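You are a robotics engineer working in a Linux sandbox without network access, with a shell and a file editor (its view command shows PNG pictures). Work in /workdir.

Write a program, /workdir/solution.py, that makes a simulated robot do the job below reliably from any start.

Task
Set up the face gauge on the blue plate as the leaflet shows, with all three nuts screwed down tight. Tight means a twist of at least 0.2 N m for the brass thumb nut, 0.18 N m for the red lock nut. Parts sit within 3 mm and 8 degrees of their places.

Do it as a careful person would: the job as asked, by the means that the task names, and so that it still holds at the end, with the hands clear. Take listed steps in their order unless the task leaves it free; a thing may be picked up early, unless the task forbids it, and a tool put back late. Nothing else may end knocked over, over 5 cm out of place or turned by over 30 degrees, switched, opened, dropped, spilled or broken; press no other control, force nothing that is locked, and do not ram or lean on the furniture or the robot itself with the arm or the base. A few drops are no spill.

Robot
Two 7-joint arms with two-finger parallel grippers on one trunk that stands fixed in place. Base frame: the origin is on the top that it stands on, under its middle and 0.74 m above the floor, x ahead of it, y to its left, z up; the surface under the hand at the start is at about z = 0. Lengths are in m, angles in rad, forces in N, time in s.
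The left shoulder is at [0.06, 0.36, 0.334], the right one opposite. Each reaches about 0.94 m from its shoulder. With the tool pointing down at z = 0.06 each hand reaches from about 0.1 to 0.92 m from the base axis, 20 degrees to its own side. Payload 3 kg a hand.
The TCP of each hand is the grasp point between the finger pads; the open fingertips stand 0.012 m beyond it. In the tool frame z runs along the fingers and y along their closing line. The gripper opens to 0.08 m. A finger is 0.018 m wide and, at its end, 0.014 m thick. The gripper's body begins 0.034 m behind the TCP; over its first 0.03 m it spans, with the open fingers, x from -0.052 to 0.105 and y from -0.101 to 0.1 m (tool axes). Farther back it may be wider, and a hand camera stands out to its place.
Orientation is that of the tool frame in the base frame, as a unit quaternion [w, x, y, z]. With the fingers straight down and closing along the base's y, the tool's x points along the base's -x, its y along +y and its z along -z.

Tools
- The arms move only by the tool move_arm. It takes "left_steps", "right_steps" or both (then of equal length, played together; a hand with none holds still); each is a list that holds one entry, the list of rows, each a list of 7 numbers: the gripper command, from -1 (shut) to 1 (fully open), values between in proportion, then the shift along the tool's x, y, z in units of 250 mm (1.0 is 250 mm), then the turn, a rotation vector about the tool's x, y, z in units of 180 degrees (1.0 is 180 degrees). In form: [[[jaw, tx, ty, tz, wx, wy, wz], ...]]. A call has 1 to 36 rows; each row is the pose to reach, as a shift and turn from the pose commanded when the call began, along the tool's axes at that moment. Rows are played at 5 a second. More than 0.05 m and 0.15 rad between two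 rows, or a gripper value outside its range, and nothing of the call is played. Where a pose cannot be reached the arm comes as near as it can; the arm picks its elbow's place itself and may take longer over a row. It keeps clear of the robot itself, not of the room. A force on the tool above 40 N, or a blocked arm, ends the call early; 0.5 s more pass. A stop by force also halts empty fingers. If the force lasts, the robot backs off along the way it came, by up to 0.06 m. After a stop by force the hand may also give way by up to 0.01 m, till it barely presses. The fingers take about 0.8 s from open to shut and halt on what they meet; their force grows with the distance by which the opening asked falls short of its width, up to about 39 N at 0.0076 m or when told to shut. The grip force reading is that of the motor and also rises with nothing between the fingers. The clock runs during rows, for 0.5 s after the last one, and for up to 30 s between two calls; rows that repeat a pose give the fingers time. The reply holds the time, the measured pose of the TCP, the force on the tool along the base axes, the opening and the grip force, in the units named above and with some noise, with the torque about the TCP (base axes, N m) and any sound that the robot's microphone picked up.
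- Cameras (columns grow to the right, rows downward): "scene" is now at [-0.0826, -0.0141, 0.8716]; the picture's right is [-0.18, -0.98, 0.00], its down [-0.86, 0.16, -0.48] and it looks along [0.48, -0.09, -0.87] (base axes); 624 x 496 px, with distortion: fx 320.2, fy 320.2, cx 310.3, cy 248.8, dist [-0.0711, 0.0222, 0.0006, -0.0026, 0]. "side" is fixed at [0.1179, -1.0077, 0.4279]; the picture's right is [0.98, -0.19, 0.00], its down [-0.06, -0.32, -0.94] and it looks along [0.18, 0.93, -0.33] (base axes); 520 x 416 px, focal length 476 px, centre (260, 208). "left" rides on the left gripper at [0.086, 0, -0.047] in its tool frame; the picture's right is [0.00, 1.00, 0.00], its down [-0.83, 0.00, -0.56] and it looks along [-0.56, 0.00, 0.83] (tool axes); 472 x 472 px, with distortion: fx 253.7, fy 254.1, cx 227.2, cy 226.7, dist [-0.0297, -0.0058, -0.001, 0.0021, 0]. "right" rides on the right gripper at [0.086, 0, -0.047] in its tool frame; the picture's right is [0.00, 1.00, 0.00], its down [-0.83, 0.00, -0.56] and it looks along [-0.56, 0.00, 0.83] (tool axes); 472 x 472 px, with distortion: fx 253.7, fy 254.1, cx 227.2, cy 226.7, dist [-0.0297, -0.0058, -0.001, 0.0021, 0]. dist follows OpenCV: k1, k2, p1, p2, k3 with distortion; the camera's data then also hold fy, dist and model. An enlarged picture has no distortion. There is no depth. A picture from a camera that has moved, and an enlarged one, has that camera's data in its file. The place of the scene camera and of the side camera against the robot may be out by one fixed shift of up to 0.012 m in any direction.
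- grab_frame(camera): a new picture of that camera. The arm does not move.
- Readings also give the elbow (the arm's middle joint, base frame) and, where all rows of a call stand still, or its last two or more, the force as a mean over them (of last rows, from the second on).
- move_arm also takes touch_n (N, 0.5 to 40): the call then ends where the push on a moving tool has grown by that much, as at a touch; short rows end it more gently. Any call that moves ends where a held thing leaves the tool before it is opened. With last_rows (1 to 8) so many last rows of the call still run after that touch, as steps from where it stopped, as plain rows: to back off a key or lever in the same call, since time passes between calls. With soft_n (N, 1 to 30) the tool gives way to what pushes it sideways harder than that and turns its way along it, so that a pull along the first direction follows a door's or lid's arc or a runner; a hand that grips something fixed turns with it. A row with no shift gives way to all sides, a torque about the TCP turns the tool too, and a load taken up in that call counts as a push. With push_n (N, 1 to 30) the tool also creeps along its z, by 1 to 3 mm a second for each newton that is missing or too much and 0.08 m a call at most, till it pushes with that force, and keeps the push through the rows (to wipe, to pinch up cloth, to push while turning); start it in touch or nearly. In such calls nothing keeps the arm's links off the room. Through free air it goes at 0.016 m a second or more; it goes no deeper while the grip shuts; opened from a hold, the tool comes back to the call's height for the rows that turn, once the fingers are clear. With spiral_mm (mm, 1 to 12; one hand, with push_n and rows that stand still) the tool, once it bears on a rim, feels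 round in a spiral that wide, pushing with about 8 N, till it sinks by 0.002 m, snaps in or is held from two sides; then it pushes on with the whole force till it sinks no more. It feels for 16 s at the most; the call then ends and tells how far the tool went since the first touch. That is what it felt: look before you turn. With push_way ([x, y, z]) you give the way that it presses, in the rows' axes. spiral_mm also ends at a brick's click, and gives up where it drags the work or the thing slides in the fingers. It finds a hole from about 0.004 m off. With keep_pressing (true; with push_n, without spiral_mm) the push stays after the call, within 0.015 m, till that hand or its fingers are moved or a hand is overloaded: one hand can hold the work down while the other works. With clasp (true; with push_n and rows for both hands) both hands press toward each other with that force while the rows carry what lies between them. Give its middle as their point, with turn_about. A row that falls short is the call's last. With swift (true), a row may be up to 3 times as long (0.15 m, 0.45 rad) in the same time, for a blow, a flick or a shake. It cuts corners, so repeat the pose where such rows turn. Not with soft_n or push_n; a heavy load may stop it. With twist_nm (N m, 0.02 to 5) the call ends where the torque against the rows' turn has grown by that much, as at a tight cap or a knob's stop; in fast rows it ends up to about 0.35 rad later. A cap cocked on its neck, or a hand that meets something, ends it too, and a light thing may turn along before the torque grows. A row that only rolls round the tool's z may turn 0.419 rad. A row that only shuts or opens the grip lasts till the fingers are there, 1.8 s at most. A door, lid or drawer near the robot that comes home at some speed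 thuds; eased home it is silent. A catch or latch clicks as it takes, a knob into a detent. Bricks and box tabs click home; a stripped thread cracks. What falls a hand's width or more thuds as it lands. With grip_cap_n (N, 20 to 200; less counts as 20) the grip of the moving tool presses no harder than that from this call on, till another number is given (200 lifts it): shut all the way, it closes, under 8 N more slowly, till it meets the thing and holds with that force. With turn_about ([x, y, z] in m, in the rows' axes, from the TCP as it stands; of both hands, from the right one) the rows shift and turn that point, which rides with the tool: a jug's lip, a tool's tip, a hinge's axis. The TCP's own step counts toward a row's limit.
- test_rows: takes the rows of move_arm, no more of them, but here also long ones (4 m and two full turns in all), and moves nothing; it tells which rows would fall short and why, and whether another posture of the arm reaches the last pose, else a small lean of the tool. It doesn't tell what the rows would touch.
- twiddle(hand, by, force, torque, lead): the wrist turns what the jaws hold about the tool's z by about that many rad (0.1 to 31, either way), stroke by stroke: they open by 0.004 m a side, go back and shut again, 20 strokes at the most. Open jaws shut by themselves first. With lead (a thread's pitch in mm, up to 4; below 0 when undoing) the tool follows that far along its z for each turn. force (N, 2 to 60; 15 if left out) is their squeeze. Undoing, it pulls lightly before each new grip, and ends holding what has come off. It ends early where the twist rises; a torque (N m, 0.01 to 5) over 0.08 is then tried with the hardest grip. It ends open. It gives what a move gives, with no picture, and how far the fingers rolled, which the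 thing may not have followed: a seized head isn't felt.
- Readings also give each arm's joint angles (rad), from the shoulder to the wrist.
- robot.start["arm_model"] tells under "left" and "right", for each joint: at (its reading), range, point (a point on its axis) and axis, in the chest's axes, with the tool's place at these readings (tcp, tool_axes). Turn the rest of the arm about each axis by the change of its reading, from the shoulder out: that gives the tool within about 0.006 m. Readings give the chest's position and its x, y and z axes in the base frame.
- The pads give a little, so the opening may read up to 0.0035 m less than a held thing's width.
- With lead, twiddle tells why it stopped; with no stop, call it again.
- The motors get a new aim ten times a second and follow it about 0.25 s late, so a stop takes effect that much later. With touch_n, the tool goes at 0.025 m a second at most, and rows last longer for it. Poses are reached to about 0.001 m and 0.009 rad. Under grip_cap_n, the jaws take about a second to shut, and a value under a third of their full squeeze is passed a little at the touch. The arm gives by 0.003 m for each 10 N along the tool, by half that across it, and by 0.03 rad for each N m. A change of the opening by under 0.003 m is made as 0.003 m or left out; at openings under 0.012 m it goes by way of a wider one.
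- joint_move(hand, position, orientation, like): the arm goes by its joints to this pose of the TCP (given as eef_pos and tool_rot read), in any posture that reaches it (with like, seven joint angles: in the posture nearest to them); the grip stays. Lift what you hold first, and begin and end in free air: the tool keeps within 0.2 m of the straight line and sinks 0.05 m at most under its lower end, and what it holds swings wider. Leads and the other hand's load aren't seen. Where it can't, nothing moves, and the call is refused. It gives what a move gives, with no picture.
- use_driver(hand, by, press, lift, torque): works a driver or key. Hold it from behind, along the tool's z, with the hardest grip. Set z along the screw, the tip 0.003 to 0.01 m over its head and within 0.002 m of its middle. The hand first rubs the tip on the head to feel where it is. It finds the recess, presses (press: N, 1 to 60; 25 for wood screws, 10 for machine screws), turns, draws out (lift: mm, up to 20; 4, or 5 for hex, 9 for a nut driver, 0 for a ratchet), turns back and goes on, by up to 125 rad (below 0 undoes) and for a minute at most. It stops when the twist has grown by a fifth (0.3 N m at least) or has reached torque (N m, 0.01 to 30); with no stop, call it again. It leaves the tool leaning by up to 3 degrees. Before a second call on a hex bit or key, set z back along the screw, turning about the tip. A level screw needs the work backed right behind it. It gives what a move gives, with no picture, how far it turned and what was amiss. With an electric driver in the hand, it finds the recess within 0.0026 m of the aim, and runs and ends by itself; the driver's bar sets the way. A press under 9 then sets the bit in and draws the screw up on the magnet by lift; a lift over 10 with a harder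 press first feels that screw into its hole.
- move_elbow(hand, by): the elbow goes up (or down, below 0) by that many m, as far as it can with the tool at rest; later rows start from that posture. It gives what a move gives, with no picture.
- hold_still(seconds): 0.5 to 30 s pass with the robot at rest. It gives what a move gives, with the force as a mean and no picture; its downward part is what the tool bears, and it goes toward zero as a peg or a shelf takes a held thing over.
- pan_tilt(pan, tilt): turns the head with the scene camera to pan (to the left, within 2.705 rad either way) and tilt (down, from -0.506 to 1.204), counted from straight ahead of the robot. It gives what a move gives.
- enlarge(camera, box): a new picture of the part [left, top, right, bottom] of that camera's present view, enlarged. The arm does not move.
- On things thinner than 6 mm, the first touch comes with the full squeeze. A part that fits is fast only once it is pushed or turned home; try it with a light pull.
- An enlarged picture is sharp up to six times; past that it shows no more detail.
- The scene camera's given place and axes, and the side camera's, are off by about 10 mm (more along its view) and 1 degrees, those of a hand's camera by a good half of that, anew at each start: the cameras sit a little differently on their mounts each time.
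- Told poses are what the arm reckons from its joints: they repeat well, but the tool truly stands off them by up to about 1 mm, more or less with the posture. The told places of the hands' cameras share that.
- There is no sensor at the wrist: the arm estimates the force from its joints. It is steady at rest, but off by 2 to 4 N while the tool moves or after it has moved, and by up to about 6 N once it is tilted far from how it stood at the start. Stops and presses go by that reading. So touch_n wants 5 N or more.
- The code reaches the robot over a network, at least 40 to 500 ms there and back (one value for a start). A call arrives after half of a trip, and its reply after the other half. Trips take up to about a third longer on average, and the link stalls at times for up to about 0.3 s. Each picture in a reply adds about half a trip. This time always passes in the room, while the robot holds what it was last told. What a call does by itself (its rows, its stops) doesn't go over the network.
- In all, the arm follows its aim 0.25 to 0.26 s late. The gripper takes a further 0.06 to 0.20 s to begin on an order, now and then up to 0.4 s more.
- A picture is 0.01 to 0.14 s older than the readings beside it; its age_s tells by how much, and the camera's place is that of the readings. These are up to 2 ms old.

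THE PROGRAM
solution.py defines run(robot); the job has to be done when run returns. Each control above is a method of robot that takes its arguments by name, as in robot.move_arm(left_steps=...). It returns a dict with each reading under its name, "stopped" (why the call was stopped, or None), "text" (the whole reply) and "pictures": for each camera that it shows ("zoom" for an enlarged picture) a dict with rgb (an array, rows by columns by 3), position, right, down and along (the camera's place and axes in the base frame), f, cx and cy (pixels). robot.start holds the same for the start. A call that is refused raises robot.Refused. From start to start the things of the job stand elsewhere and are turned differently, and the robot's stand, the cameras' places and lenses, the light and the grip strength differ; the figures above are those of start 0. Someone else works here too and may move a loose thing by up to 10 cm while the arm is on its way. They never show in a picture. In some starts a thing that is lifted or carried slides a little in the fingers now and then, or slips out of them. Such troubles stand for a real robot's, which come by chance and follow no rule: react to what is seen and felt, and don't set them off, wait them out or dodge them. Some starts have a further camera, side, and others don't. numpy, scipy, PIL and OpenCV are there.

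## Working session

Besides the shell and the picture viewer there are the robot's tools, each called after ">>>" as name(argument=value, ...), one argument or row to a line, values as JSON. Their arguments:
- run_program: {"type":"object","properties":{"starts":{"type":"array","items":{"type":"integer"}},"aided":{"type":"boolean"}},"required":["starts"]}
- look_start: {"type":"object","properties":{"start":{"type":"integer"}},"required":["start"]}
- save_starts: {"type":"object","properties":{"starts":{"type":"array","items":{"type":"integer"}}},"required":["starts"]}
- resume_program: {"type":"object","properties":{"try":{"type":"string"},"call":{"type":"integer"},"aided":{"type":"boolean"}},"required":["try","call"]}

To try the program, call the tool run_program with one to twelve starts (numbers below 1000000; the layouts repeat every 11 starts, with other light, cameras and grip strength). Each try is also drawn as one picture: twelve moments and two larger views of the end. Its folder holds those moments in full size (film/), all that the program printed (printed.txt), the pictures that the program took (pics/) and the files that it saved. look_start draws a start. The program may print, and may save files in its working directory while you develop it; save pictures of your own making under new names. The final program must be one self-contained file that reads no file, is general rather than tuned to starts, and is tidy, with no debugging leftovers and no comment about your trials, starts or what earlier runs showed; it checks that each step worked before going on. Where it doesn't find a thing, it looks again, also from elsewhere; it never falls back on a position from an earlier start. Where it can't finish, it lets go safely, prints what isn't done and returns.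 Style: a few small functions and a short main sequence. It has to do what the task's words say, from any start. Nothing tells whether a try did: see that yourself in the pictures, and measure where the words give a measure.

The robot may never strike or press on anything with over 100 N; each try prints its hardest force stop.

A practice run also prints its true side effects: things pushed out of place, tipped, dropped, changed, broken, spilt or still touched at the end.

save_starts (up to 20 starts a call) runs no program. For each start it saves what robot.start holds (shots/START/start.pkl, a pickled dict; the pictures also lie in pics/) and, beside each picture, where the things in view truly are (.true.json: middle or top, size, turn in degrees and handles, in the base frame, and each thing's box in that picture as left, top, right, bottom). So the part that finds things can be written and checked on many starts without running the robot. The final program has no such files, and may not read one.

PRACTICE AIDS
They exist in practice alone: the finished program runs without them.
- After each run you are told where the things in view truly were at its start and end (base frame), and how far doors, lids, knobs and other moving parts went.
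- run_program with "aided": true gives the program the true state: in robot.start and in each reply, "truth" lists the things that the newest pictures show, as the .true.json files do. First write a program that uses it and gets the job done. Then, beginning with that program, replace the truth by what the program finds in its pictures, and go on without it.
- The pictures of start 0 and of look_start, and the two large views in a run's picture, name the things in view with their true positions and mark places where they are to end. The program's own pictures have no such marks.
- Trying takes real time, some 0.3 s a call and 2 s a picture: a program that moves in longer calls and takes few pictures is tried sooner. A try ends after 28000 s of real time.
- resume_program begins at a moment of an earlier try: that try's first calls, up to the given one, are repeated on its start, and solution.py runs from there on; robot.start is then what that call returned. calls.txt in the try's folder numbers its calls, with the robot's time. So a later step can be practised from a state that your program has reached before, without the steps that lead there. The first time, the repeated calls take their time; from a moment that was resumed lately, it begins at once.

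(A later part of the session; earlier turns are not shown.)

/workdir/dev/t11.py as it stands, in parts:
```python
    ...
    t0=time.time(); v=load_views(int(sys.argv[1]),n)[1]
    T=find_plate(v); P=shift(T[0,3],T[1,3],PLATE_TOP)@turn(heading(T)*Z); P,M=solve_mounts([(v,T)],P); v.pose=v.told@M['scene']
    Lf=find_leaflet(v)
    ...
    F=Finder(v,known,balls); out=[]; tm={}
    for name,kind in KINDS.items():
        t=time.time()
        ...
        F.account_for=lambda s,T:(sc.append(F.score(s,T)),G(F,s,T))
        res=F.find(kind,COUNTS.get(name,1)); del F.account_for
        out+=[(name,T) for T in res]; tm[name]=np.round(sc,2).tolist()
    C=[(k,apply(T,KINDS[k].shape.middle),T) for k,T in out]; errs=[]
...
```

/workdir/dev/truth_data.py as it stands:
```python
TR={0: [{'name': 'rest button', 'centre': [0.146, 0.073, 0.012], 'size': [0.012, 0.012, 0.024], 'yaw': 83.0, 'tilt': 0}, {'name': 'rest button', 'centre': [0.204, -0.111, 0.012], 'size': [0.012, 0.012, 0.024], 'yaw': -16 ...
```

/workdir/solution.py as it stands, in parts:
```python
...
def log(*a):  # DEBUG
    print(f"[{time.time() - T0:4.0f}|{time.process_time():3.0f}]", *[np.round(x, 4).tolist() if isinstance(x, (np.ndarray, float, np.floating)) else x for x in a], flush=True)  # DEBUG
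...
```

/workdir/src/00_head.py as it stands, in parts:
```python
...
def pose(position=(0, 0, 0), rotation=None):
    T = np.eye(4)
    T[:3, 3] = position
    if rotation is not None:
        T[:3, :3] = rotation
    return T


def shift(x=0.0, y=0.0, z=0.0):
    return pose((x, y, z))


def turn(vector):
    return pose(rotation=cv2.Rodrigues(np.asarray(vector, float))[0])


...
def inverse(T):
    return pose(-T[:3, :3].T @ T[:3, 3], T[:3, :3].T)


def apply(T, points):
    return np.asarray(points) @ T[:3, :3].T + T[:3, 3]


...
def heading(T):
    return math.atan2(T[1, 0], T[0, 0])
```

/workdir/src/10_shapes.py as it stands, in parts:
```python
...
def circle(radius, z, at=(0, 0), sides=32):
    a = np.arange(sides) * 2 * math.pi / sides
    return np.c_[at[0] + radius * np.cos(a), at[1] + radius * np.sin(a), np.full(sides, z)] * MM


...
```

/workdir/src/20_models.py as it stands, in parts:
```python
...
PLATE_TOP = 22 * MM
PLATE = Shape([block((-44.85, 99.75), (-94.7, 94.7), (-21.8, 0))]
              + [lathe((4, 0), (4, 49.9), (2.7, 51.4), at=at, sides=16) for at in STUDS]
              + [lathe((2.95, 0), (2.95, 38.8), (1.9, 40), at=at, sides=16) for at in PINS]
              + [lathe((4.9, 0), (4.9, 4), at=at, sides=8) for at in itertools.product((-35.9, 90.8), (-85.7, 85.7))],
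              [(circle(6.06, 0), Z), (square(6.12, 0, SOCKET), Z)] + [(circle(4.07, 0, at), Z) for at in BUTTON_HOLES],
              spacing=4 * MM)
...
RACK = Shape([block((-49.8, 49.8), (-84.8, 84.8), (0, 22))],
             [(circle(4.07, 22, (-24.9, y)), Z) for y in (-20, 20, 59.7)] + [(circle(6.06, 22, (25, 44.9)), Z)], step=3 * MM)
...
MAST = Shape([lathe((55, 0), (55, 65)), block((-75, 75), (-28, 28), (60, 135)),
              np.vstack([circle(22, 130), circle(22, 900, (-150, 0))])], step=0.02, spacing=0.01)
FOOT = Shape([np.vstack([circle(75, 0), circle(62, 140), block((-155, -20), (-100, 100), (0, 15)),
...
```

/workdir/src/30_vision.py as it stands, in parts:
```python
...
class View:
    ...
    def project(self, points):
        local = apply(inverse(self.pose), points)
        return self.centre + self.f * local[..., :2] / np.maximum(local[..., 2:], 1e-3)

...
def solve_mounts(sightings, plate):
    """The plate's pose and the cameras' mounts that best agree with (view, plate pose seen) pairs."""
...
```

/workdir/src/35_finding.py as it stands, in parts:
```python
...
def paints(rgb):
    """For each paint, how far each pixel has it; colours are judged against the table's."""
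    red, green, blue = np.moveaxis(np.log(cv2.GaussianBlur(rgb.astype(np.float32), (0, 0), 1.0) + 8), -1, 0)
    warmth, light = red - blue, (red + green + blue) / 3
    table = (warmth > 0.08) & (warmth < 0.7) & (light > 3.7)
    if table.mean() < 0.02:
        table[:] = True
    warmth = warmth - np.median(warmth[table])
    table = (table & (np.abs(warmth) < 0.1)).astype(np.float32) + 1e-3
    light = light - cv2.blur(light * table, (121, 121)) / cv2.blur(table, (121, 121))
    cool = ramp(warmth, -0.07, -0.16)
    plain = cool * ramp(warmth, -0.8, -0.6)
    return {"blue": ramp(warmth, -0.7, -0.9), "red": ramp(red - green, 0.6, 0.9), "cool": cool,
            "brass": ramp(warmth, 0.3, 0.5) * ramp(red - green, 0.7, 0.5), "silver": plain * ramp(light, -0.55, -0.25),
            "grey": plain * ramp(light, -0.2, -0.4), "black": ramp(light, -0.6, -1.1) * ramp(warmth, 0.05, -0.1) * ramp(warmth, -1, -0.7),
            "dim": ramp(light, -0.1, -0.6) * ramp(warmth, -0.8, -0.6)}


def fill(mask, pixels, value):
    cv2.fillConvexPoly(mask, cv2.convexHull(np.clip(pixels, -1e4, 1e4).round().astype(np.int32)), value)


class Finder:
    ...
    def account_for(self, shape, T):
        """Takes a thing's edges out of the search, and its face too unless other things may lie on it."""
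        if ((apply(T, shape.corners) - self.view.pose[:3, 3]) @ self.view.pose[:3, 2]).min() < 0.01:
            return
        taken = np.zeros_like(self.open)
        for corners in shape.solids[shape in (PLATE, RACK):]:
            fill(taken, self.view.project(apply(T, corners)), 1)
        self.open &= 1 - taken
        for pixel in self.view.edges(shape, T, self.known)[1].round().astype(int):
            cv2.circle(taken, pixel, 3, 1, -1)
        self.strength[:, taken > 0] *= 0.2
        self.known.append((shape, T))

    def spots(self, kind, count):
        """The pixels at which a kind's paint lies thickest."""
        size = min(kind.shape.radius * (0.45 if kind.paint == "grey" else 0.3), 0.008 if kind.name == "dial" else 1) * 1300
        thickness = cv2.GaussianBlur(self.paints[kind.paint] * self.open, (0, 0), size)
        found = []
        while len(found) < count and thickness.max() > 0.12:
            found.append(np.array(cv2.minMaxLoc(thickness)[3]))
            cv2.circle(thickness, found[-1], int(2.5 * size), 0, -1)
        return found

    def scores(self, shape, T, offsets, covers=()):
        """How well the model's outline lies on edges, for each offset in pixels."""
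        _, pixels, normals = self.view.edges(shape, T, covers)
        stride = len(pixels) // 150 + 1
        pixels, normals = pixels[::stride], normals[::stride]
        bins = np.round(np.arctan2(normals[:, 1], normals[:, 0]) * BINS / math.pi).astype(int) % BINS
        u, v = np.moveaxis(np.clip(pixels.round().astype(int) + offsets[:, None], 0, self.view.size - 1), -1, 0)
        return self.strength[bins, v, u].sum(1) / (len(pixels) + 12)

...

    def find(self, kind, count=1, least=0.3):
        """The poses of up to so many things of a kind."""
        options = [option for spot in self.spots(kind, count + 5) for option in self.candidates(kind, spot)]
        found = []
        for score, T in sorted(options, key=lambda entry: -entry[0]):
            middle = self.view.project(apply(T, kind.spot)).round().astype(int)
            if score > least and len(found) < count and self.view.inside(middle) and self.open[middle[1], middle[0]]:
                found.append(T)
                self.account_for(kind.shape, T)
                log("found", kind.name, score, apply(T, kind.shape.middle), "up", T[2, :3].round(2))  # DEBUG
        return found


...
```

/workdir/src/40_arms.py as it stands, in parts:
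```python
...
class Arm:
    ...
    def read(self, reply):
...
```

View /workdir/view/b.png

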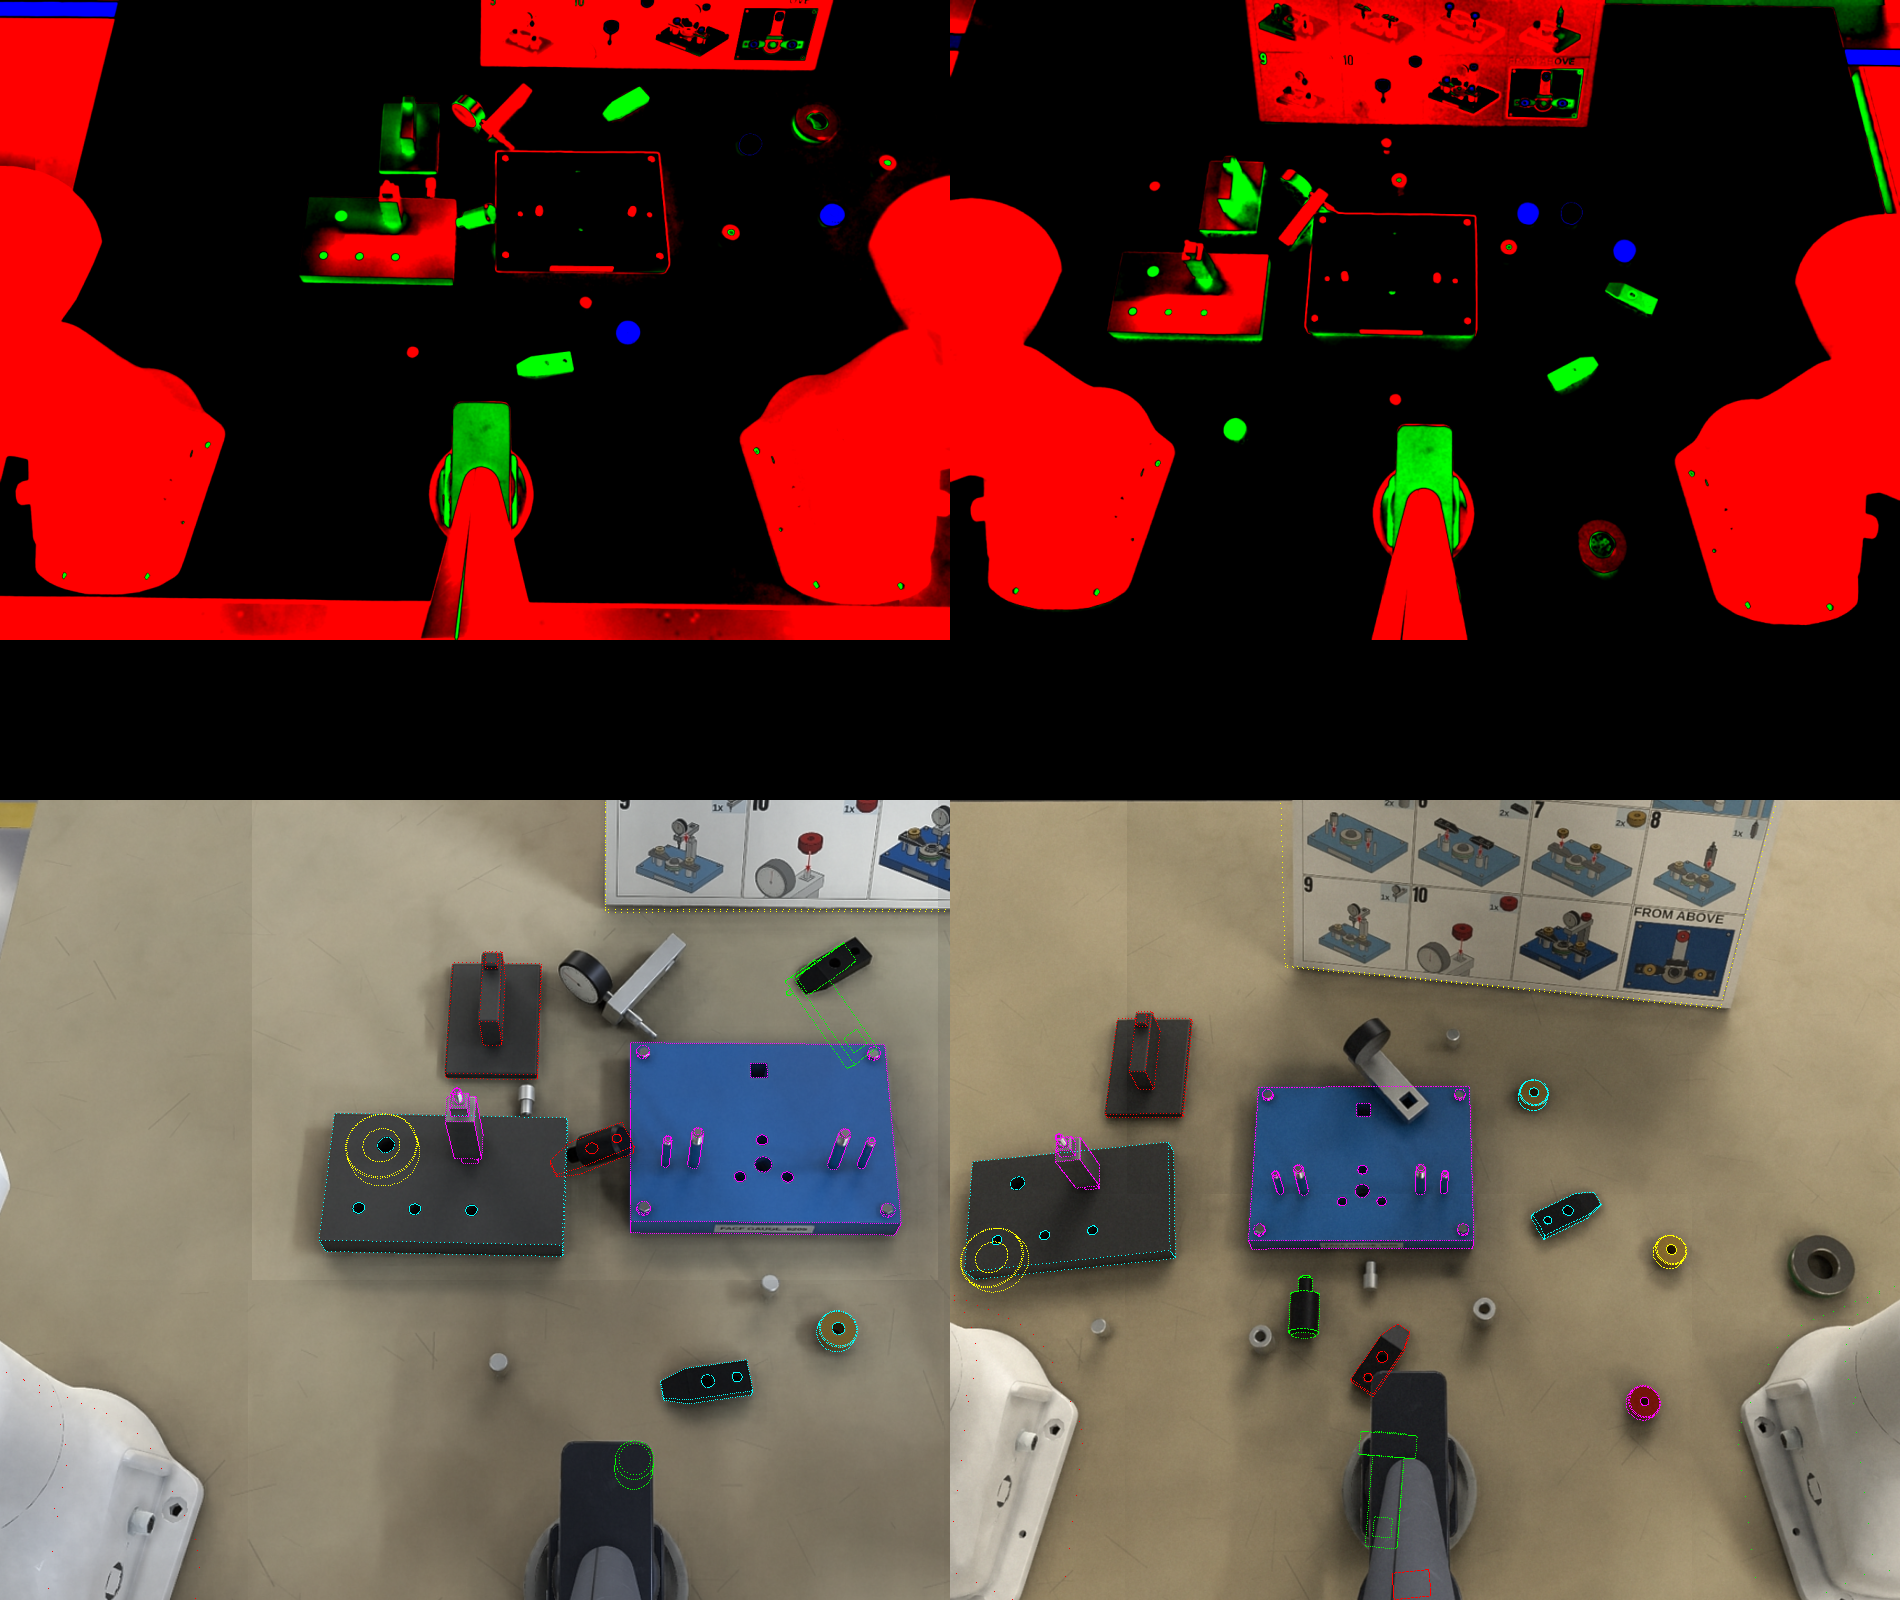

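```bash
cd /workdir && python - <<'E'
s=open('src/35_finding.py').read()
s=s.replace('''    warmth = warmth - np.median(warmth[table])
    table = (table & (np.abs(warmth) < 0.1)).astype(np.float32) + 1e-3
    light = light - cv2.blur(light * table, (121, 121)) / cv2.blur(table, (121, 121))
''','''    warmth, light = warmth - np.median(warmth[table]), light - np.median(light[table])
    table = (table & (np.abs(warmth) < 0.1)).astype(np.float32)
    light = light - cv2.blur(light * table, (121, 121)) / (cv2.blur(table, (121, 121)) + 0.1)
''')
s=s.replace('''        if ((apply(T, shape.corners) - self.view.pose[:3, 3]) @ self.view.pose[:3, 2]).min() < 0.01:
            return
        taken = np.zeros_like(self.open)
        for corners in shape.solids[shape in (PLATE, RACK):]:
            fill(taken, self.view.project(apply(T, corners)), 1)
        self.open &= 1 - taken
''','''        taken = np.zeros_like(self.open)
        for corners in shape.solids[shape in (PLATE, RACK):]:
            corners = apply(T, corners)
            if ((corners - self.view.pose[:3, 3]) @ self.view.pose[:3, 2]).min() > 0.01:
                fill(taken, self.view.project(corners), 1)
        self.open &= 1 - cv2.dilate(taken, np.ones((5, 5)))
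''')
a=s.index('    def spots'); b=s.index('    def scores')
s=s[:a]+'''    def spots(self, kind, count):
        """The pixels at which a kind's paint stands out most."""
        size = 1300 * (0.007 if kind.name == "dial" else 0.3 * kind.shape.radius)
        paint = self.paints[kind.paint] * self.open
        thickness = cv2.GaussianBlur(paint, (0, 0), size) - cv2.blur(paint, (int(7 * size),) * 2)
        found = []
        while len(found) < count and thickness.max() > 0.08:
            found.append(np.array(cv2.minMaxLoc(thickness)[3]))
            cv2.circle(thickness, found[-1], int(2.5 * size), 0, -1)
        return found

'''+s[b:]
s=s.replace("def find(self, kind, count=1, least=0.3):","def find(self, kind, count, least):").replace("self.spots(kind, count + 5)","self.spots(kind, count + (2 if kind.paint == \"grey\" else 6))")
open('src/35_finding.py','w').write(s)
s=open('src/20_models.py').read()
s=s.replace("circle(22, 900, (-150, 0))","circle(24, 720, (-120, 0))"); open('src/20_models.py','w').write(s)
s=open('dev/t11.py').read()
s=s.replace("P=shift(T[0,3],T[1,3],PLATE_TOP)@turn(heading(T)*Z); P,M=solve_mounts([(v,T)],P); v.pose=v.told@M['scene']","st=[t for t in TR[n%11] if t['name']=='dial stand'][0]['centre']; P=shift(st[0]-.13,st[1]-.2,PLATE_TOP); v.pose=P@inverse(T)@v.pose; log(inverse(v.told)@v.pose)")
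s=s.replace("for name,kind in KINDS.items():","for least,(name,kind) in itertools.product((0.62,0.4),KINDS.items()):\n        miss=COUNTS.get(name,1)-sum(k==name for k,_ in out)\n        if not miss: continue").replace("F.find(kind,COUNTS.get(name,1))","F.find(kind,miss,least)").replace("tm[name]=np.round(sc,2).tolist()","tm[name]=tm.get(name,[])+np.round(sc,2).tolist()").replace("d>0.02","d>0.006")
open('dev/t11.py','w').write(s)
E
python dev/t11.py 9 110 113 115 116 & python dev/t11.py 9 111 112 114 117 118 119 120 | cut -c1-900; wait
```

```text
111 31 s P [ 0.295 -0.01 ] leaf [0.002 0.   ] col 0.67 [[0.9], [0.74], [0.76], [0.78], [0.91, 0.8], [0.82], [0.86], [0.84, 0.81], [], [0.65, 0.64, 0.57]] [('riser sleeve', 'missing'), ('riser sleeve', 'missing')]Traceback (most recent call last):
  File "/workdir/dev/t11.py", line 20, in <module>
    T=fit([v],COLUMN,[T for k,T in out if k=='rack'][0]@IN_RACK,RESTING,(4,3,2),F.known); out.append((name,T)); SC=F.score(COLUMN,T); F.account_for(COLUMN,T); continue
                     ~~~~~~~~~~~~~~~~~~~~~~~~~~~~~~~^^^
IndexError: list index out of range
Traceback (most recent call last):
  File "/workdir/dev/t11.py", line 20, in <module>
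    T=fit([v],COLUMN,[T for k,T in out if k=='rack'][0]@IN_RACK,RESTING,(4,3,2),F.known); out.append((name,T)); SC=F.score(COLUMN,T); F.account_for(COLUMN,T); continue
                     ~~~~~~~~~~~~~~~~~~~~~~~~~~~~~~~^^^
IndexError: list index out of range
```

```bash
cd /workdir && ls && wc -l src/* && cat build.py
```

```text
build.py
dev
pics
runs
shots
solution.py
src
start0
view
   91 src/00_head.py
   10 src/05_debug.py
   88 src/10_shapes.py
   59 src/20_models.py
   34 src/25_kinds.py
  172 src/30_vision.py
  164 src/35_finding.py
  219 src/40_arms.py
  134 src/50_world.py
  971 total
import glob,sys
final='final' in sys.argv
extra=[a for a in sys.argv[1:] if a.endswith('.py')]
code=''.join(open(f).read() for f in sorted(glob.glob('/workdir/src/*.py'))+extra)
if final:
    code=''.join(l for l in code.splitlines(True) if '# DEBUG' not in l)
    import re; code=re.sub(r'\n{4,}','\n\n\n',code)
compile(code,'solution.py','exec'); open('/workdir/solution.py','w').write(code); print(len(code.splitlines()),'lines')
```

```bash
cd /workdir && cat src/00_head.py src/05_debug.py src/10_shapes.py src/20_models.py src/25_kinds.py
```

```text
"""Builds the face gauge on the blue plate, part by part in the order of the leaflet.

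Every thing has a small solid model. The models are matched to the edges in the pictures, which gives
the poses of the things and the true mounts of the cameras. Grips and arm postures are chosen against
a point cloud of what was seen, and each step is checked by eye and by touch before the next begins.
"""
import copy
import functools
import itertools
import math

import cv2
import numpy as np
from scipy.optimize import least_squares
from scipy.sparse.csgraph import dijkstra
from scipy.spatial import ConvexHull, cKDTree
from scipy.spatial.transform import Rotation

MM = 0.001
DEG = math.pi / 180
X, Y, Z = np.eye(3)


class Trouble(Exception):
    """A step that did not work out."""


# ---------------------------------------------------------------- poses

def pose(position=(0, 0, 0), rotation=None):
    T = np.eye(4)
    T[:3, 3] = position
    if rotation is not None:
        T[:3, :3] = rotation
    return T


def shift(x=0.0, y=0.0, z=0.0):
    return pose((x, y, z))


def turn(vector):
    return pose(rotation=cv2.Rodrigues(np.asarray(vector, float))[0])


def rotvec(T):
    return Rotation.from_matrix(T[:3, :3]).as_rotvec()


def inverse(T):
    return pose(-T[:3, :3].T @ T[:3, 3], T[:3, :3].T)


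def apply(T, points):
    return np.asarray(points) @ T[:3, :3].T + T[:3, 3]


def unit(v):
    return v / np.maximum(np.linalg.norm(v, axis=-1, keepdims=True), 1e-12)


def nudge(T, step):
    """T shifted by step[:3] and turned about its own origin by step[3:], both in the outer axes."""
    return pose(T[:3, 3] + step[:3], turn(step[3:])[:3, :3] @ T[:3, :3])


def change(A, B):
    """The step for which nudge(A, step) is B."""
    return np.r_[B[:3, 3] - A[:3, 3], rotvec(B @ inverse(A))]


def gap(A, B):
    """Distance and angle between two poses."""
    step = change(A, B)
    return np.linalg.norm(step[:3]), np.linalg.norm(step[3:])


def angle(a, b):
    return math.acos(np.clip(unit(a) @ unit(b), -1, 1))


def swing(a, b):
    """The least turn that takes direction a to direction b."""
    axis = np.cross(a, b)
    if np.linalg.norm(axis) < 1e-9:
        axis = np.cross(a, X if abs(a[0]) < 0.9 else Y)
    return turn(unit(axis) * angle(a, b))


def heading(T):
    return math.atan2(T[1, 0], T[0, 0])


import pickle, time, os  # DEBUG
T0, RECORD = time.time(), []  # DEBUG
def log(*a):  # DEBUG
    if "OFFLINE" in globals(): return print(*[np.round(x, 4).tolist() if isinstance(x, (np.ndarray, float, np.floating)) else x for x in a]) if OFFLINE else None  # DEBUG
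    with open("log.txt", "a") as f: print(f"[{time.time() - T0:4.0f}|{time.process_time():3.0f}]", *[np.round(x, 4).tolist() if isinstance(x, (np.ndarray, float, np.floating)) else x for x in a], file=f)  # DEBUG
def record(view):  # DEBUG
    RECORD.append(1); view.number = len(RECORD)  # DEBUG
    if "OFFLINE" not in globals(): pickle.dump(dict(camera=view.camera, png=cv2.imencode(".png", view.rgb)[1], f=view.f, centre=view.centre, told=view.told, pose=view.pose, tool=getattr(view, "tool", None), width=getattr(view, "width", None)), open(f"view_{view.number:03d}.pkl", "wb"))  # DEBUG


# ---------------------------------------------------------------- solid models

def block(x, y, z):
    """Corners of a box, from its three ranges in mm."""
    return np.array(list(itertools.product(x, y, z))) * MM


def circle(radius, z, at=(0, 0), sides=32):
    a = np.arange(sides) * 2 * math.pi / sides
    return np.c_[at[0] + radius * np.cos(a), at[1] + radius * np.sin(a), np.full(sides, z)] * MM


def square(half, z, at=(0, 0)):
    return np.array([(at[0] + i * half, at[1] + j * half, z) for i, j in ((1, 1), (-1, 1), (-1, -1), (1, -1))]) * MM


def lathe(*profile, at=(0, 0), sides=32):
    """Corners of a round solid, from (radius, z) pairs in mm."""
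    return np.vstack([circle(radius, z, at, sides) for radius, z in profile])


def along(a, b, step):
    count = max(1, round(np.linalg.norm(b - a) / step))
    return a + np.outer((np.arange(count) + 0.5) / count, b - a)


class Shape:
    """A union of convex solids, with the rims of holes drawn on it as (corners, outward normal)."""

    def __init__(self, solids, rims=(), step=1.5 * MM, spacing=3 * MM):
        self.solids, self.corners = solids, np.vstack(solids)
        self.middle = (self.corners.min(0) + self.corners.max(0)) / 2
        self.radius = np.linalg.norm(self.corners - self.middle, axis=1).max()
        self.planes, edges, skin = [], [], []
        for corners in solids:
            hull = ConvexHull(corners)
            self.planes.append(np.unique(hull.equations.round(6), axis=0))
            edges += self._hull_edges(hull)
            skin += [self._face_points(corners[face], spacing / 2) for face in hull.simplices]
        for loop, normal in rims:
            edges += [(a, b, normal, normal, True) for a, b in zip(loop, np.roll(loop, 1, 0))]
        rows = [np.r_[p, unit(b - a), n1, n2, sharp] for a, b, n1, n2, sharp in edges for p in along(a, b, step)]
        self.points, self.tangents, self.side1, self.side2, sharp = np.split(np.array(rows), [3, 6, 9, 12], axis=1)
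        self.sharp = sharp[:, 0] > 0
        self.cloud = thin_out(np.vstack([self.corners, self.points[self.sharp]] + skin), spacing)

    @staticmethod
    def _hull_edges(hull):
        edges = []
        for i, j in np.ndindex(hull.neighbors.shape):
            other = hull.neighbors[i, j]
            n1, n2 = hull.equations[i, :3], hull.equations[other, :3]
            if other > i and n1 @ n2 < 0.9999:
                a, b = hull.points[np.delete(hull.simplices[i], j)]
                edges.append((a, b, n1, n2, n1 @ n2 < 0.92))
        return edges

    @staticmethod
    def _face_points(triangle, spacing):
        count = int(np.linalg.norm(triangle - np.roll(triangle, 1, 0), axis=1).max() / spacing) + 1
        i, j = np.triu_indices(count + 1)
        return np.c_[i, j - i, count - j] / count @ triangle

    def blocks(self, points, eye):
        """Which of the points this shape hides from the eye (all in the shape's frame)."""
        hidden = np.zeros(len(points), bool)
        rays = unit(eye - points)
        for planes in self.planes:
            rate = rays @ planes[:, :3].T + 1e-12
            reach = -(points @ planes[:, :3].T + planes[:, 3] + 0.15 * MM) / rate
            enter = np.where(rate < 0, reach, 0).max(1, initial=0)
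            hidden |= enter < np.where(rate > 0, reach, np.inf).min(1)
        return hidden

    def outline(self, eye):
        """Indices of the edge points that show from the eye."""
        rays = eye - self.points
        faces1, faces2 = (rays * self.side1).sum(1) > 0, (rays * self.side2).sum(1) > 0
        index = np.flatnonzero((faces1 != faces2) | (faces1 & self.sharp))
        return index[~self.blocks(self.points[index], eye)]


def thin_out(points, spacing):
    """The first of the points in each cell of a grid."""
    cells = np.floor(points / spacing + 0.5).astype(np.int64) + 2 ** 19
    return points[np.unique(cells @ [2 ** 40, 2 ** 20, 1], return_index=True)[1]]


# The plate's frame is on its top face at the centre hole, x toward the square socket.
BUTTON_HOLES = [(19.5 * math.cos(a), 19.5 * math.sin(a)) for a in (0, 120 * DEG, -120 * DEG)]
STUDS, PINS, SOCKET = [(0, 50), (0, -50)], [(0, 70), (0, -70)], (77, 0)
PLATE_TOP = 22 * MM
PLATE = Shape([block((-44.85, 99.75), (-94.7, 94.7), (-21.8, 0))]
              + [lathe((4, 0), (4, 49.9), (2.7, 51.4), at=at, sides=16) for at in STUDS]
              + [lathe((2.95, 0), (2.95, 38.8), (1.9, 40), at=at, sides=16) for at in PINS]
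              + [lathe((4.9, 0), (4.9, 4), at=at, sides=8) for at in itertools.product((-35.9, 90.8), (-85.7, 85.7))],
              [(circle(6.06, 0), Z), (square(6.12, 0, SOCKET), Z)] + [(circle(4.07, 0, at), Z) for at in BUTTON_HOLES],
              spacing=4 * MM)

# The parts stand in their frames as they do on the plate; z = 0 is the face that they rest on there.
BUTTON = Shape([lathe((2.7, -12), (3.95, -10.75), (3.95, 0)), lathe((6.03, 0), (6.03, 11.2), (5.2, 12))], step=MM, spacing=2 * MM)
PILOT = Shape([lathe((3.9, -15.4), (5.9, -13.4), (5.9, 0)), lathe((12.23, 0), (12.23, 31.4), (9.8, 33.9))])
RING = Shape([lathe((25.3, 0), (26.05, 0.75), (26.05, 14.5), (25.3, 15.25), sides=48)],
             [(circle(13.5, 15.25), Z), (circle(13.5, 0), -Z)])
SLEEVE = Shape([lathe((9.02, 0), (9.02, 27.4))], [(circle(5.38, 27.4), Z), (circle(5.38, 0), -Z)], step=MM)
CLAMP = Shape([np.vstack([block((-28.8, 14.3), (-10.85, 10.85), (0, 11)), block((30.9,), (-5.95, 5.95), (0, 4.35))])],
              [(circle(radius, z, at), side) for radius, at in ((4.44, (0, 0)), (3.41, (-20, 0)))
               for z, side in ((11, Z), (0, -Z))])
BRASS_NUT, RED_NUT = (Shape([lathe((collar, 0), (collar, 3.75)), lathe((knurl, 3.75), (knurl, 14.2), (knurl - 0.85, 15.05))],
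                            [(circle(bore, 15.05), Z), (circle(bore, 0), -Z)])
                      for collar, knurl, bore in ((9.1, 13.1, 4.34), (8.7, 12.6, 3.35)))
COLUMN = Shape([np.vstack([square(4.5, -17), square(5.95, -15.5), square(5.95, 0)]), block((-9.8, 9.8), (-9.8, 9.8), (0, 58.2)),
                np.vstack([square(5.95, 58.2), square(5.95, 69.9), square(4.4, 71.5)]),
                lathe((2.85, 71.5), (2.85, 83.4), (1.9, 84.4), sides=16)])
DIAL_HEAD = np.array([-57.4, 0, 40.85]) * MM
DIAL = Shape([block((-67, 13.9), (-11.7, 11.7), (0, 13.9)), lathe((20.7, -7.85), (20.7, 7.9))[:, [2, 0, 1]] + DIAL_HEAD,
              lathe((3.95, -14.1), (3.95, 20.2), at=(-57.4, 0), sides=16), lathe((1.85, -30.2), (1.85, -14.1), at=(-57.4, 0), sides=16)],
             [(square(6.75, 0), -Z), (square(6.75, 13.9), Z), (circle(18.6, -7.85)[:, [2, 0, 1]] + DIAL_HEAD, -X)])

# Things that only stand about; z = 0 is the table.
RACK = Shape([block((-49.8, 49.8), (-84.8, 84.8), (0, 22))],
             [(circle(4.07, 22, (-24.9, y)), Z) for y in (-20, 20, 59.7)] + [(circle(6.06, 22, (25, 44.9)), Z)], step=3 * MM)
STAND = Shape([block((-49.7, 49.7), (-34.6, 34.6), (0, 7.8)), block((-24.8, 36.8), (-7, 7), (7.8, 42.4)),
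               block((21, 30), (-4.5, 4.5), (42.4, 50))], step=3 * MM)
LEAFLET = Shape([np.vstack([block((0, 193), (-210, 210), (0,)), block((0,), (-210, 210), (3,)), block((134, 140), (-210, 210), (265,))])],
                step=5 * MM, spacing=6 * MM)

# The robot's mast and the foot of an arm, in the base frame and in the arm's own.
MAST = Shape([lathe((55, 0), (55, 65)), block((-75, 75), (-28, 28), (60, 135)),
              np.vstack([circle(22, 130), circle(24, 720, (-120, 0))])], step=0.02, spacing=0.01)
FOOT = Shape([np.vstack([circle(75, 0), circle(62, 140), block((-155, -20), (-100, 100), (0, 15)),
                         block((-125, -60), (-60, 60), (15, 125))])], step=0.02, spacing=0.01)


def hand_boxes(opening):
    """The boxes (low and high corner, tool frame) that make up a hand; the first two are the pads."""
    half = opening / MM / 2
    fingers = [((-9, half, -7), (9, half + 14.5, 12)), ((-10, half + 7, -20), (10, half + 24, -7)),
               ((-10.5, half + 10, -34), (10.5, half + 27, -20))]
    pairs = [box for low, high in fingers
             for box in ((low, high), ((low[0], -high[1], low[2]), (high[0], -low[1], high[2])))]
    body = [((-21, -101, -55), (21, 101, -34)), ((-30, -103, -105), (30, 103, -55)),
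            ((-48, -48, -150), (48, 48, -100)), ((-32, -100, -140), (32, 100, -100)),
            ((-52, -30, -80), (-25, 30, -40)), ((74, -13, -75), (106, 13, -38)), ((25, -6, -100), (80, 6, -58))]
    return np.array(pairs + body) * MM


class Kind:
    """A kind of thing: its model, its paint, a point in the thick of that paint, and the sides it may lie on."""

    def __init__(self, name, shape, paint, spot, ups, order=1):
        self.name, self.shape, self.paint, self.spot = name, shape, paint, np.array(spot) * MM
        self.ups, self.order = [unit(np.array(up, float)) for up in ups], order

    def lying(self, up, yaw, level=0.0):
        """Its pose over the origin when it rests on that level with that side up."""
        return shift(z=level - (self.shape.corners @ up).min()) @ turn(yaw * Z) @ swing(up, Z)

    def yaws(self, up):
        if self.order == ROUND and abs(up[2]) > 0.99:
            return [0.0]
        return np.linspace(0, 2 * math.pi, max(16, round(self.shape.radius * 900)), endpoint=False)


ROUND = 24
KINDS = {kind.name: kind for kind in (
    Kind("rack", RACK, "grey", (0, 0, 22), [Z]),
    Kind("stand", STAND, "grey", (0, 0, 20), [Z]),
    Kind("dial", DIAL, "black", DIAL_HEAD / MM, [(0, 4.43, 1), (0, -4.43, 1), (-0.42, 0, 1), (-0.12, 0, 1), X, (-0.66, 0, -1)]),
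    Kind("column", COLUMN, "silver", (0, 0, 35), [X], 4),
    Kind("ring", RING, "dim", (0, 0, 12), [Z, X], ROUND),
    Kind("clamp", CLAMP, "black", (0, 0, 6), [Z, -Z, Y, -Y]),
    Kind("pilot", PILOT, "black", (0, 0, 17), [Z, X, (1.2, 0, 1), -Z], ROUND),
    Kind("red nut", RED_NUT, "red", (0, 0, 10), [Z, -Z, X], ROUND),
    Kind("brass nut", BRASS_NUT, "brass", (0, 0, 10), [Z, -Z, X], ROUND),
    Kind("sleeve", SLEEVE, "silver", (0, 0, 22), [Z, X], ROUND),
    Kind("button", BUTTON, "silver", (0, 0, 8), [Z, X, -Z], ROUND))}
COUNTS = {"clamp": 2, "brass nut": 2, "sleeve": 2, "button": 3}
IN_RACK = shift(24.9 * MM, -14.7 * MM, 22 * MM)
```

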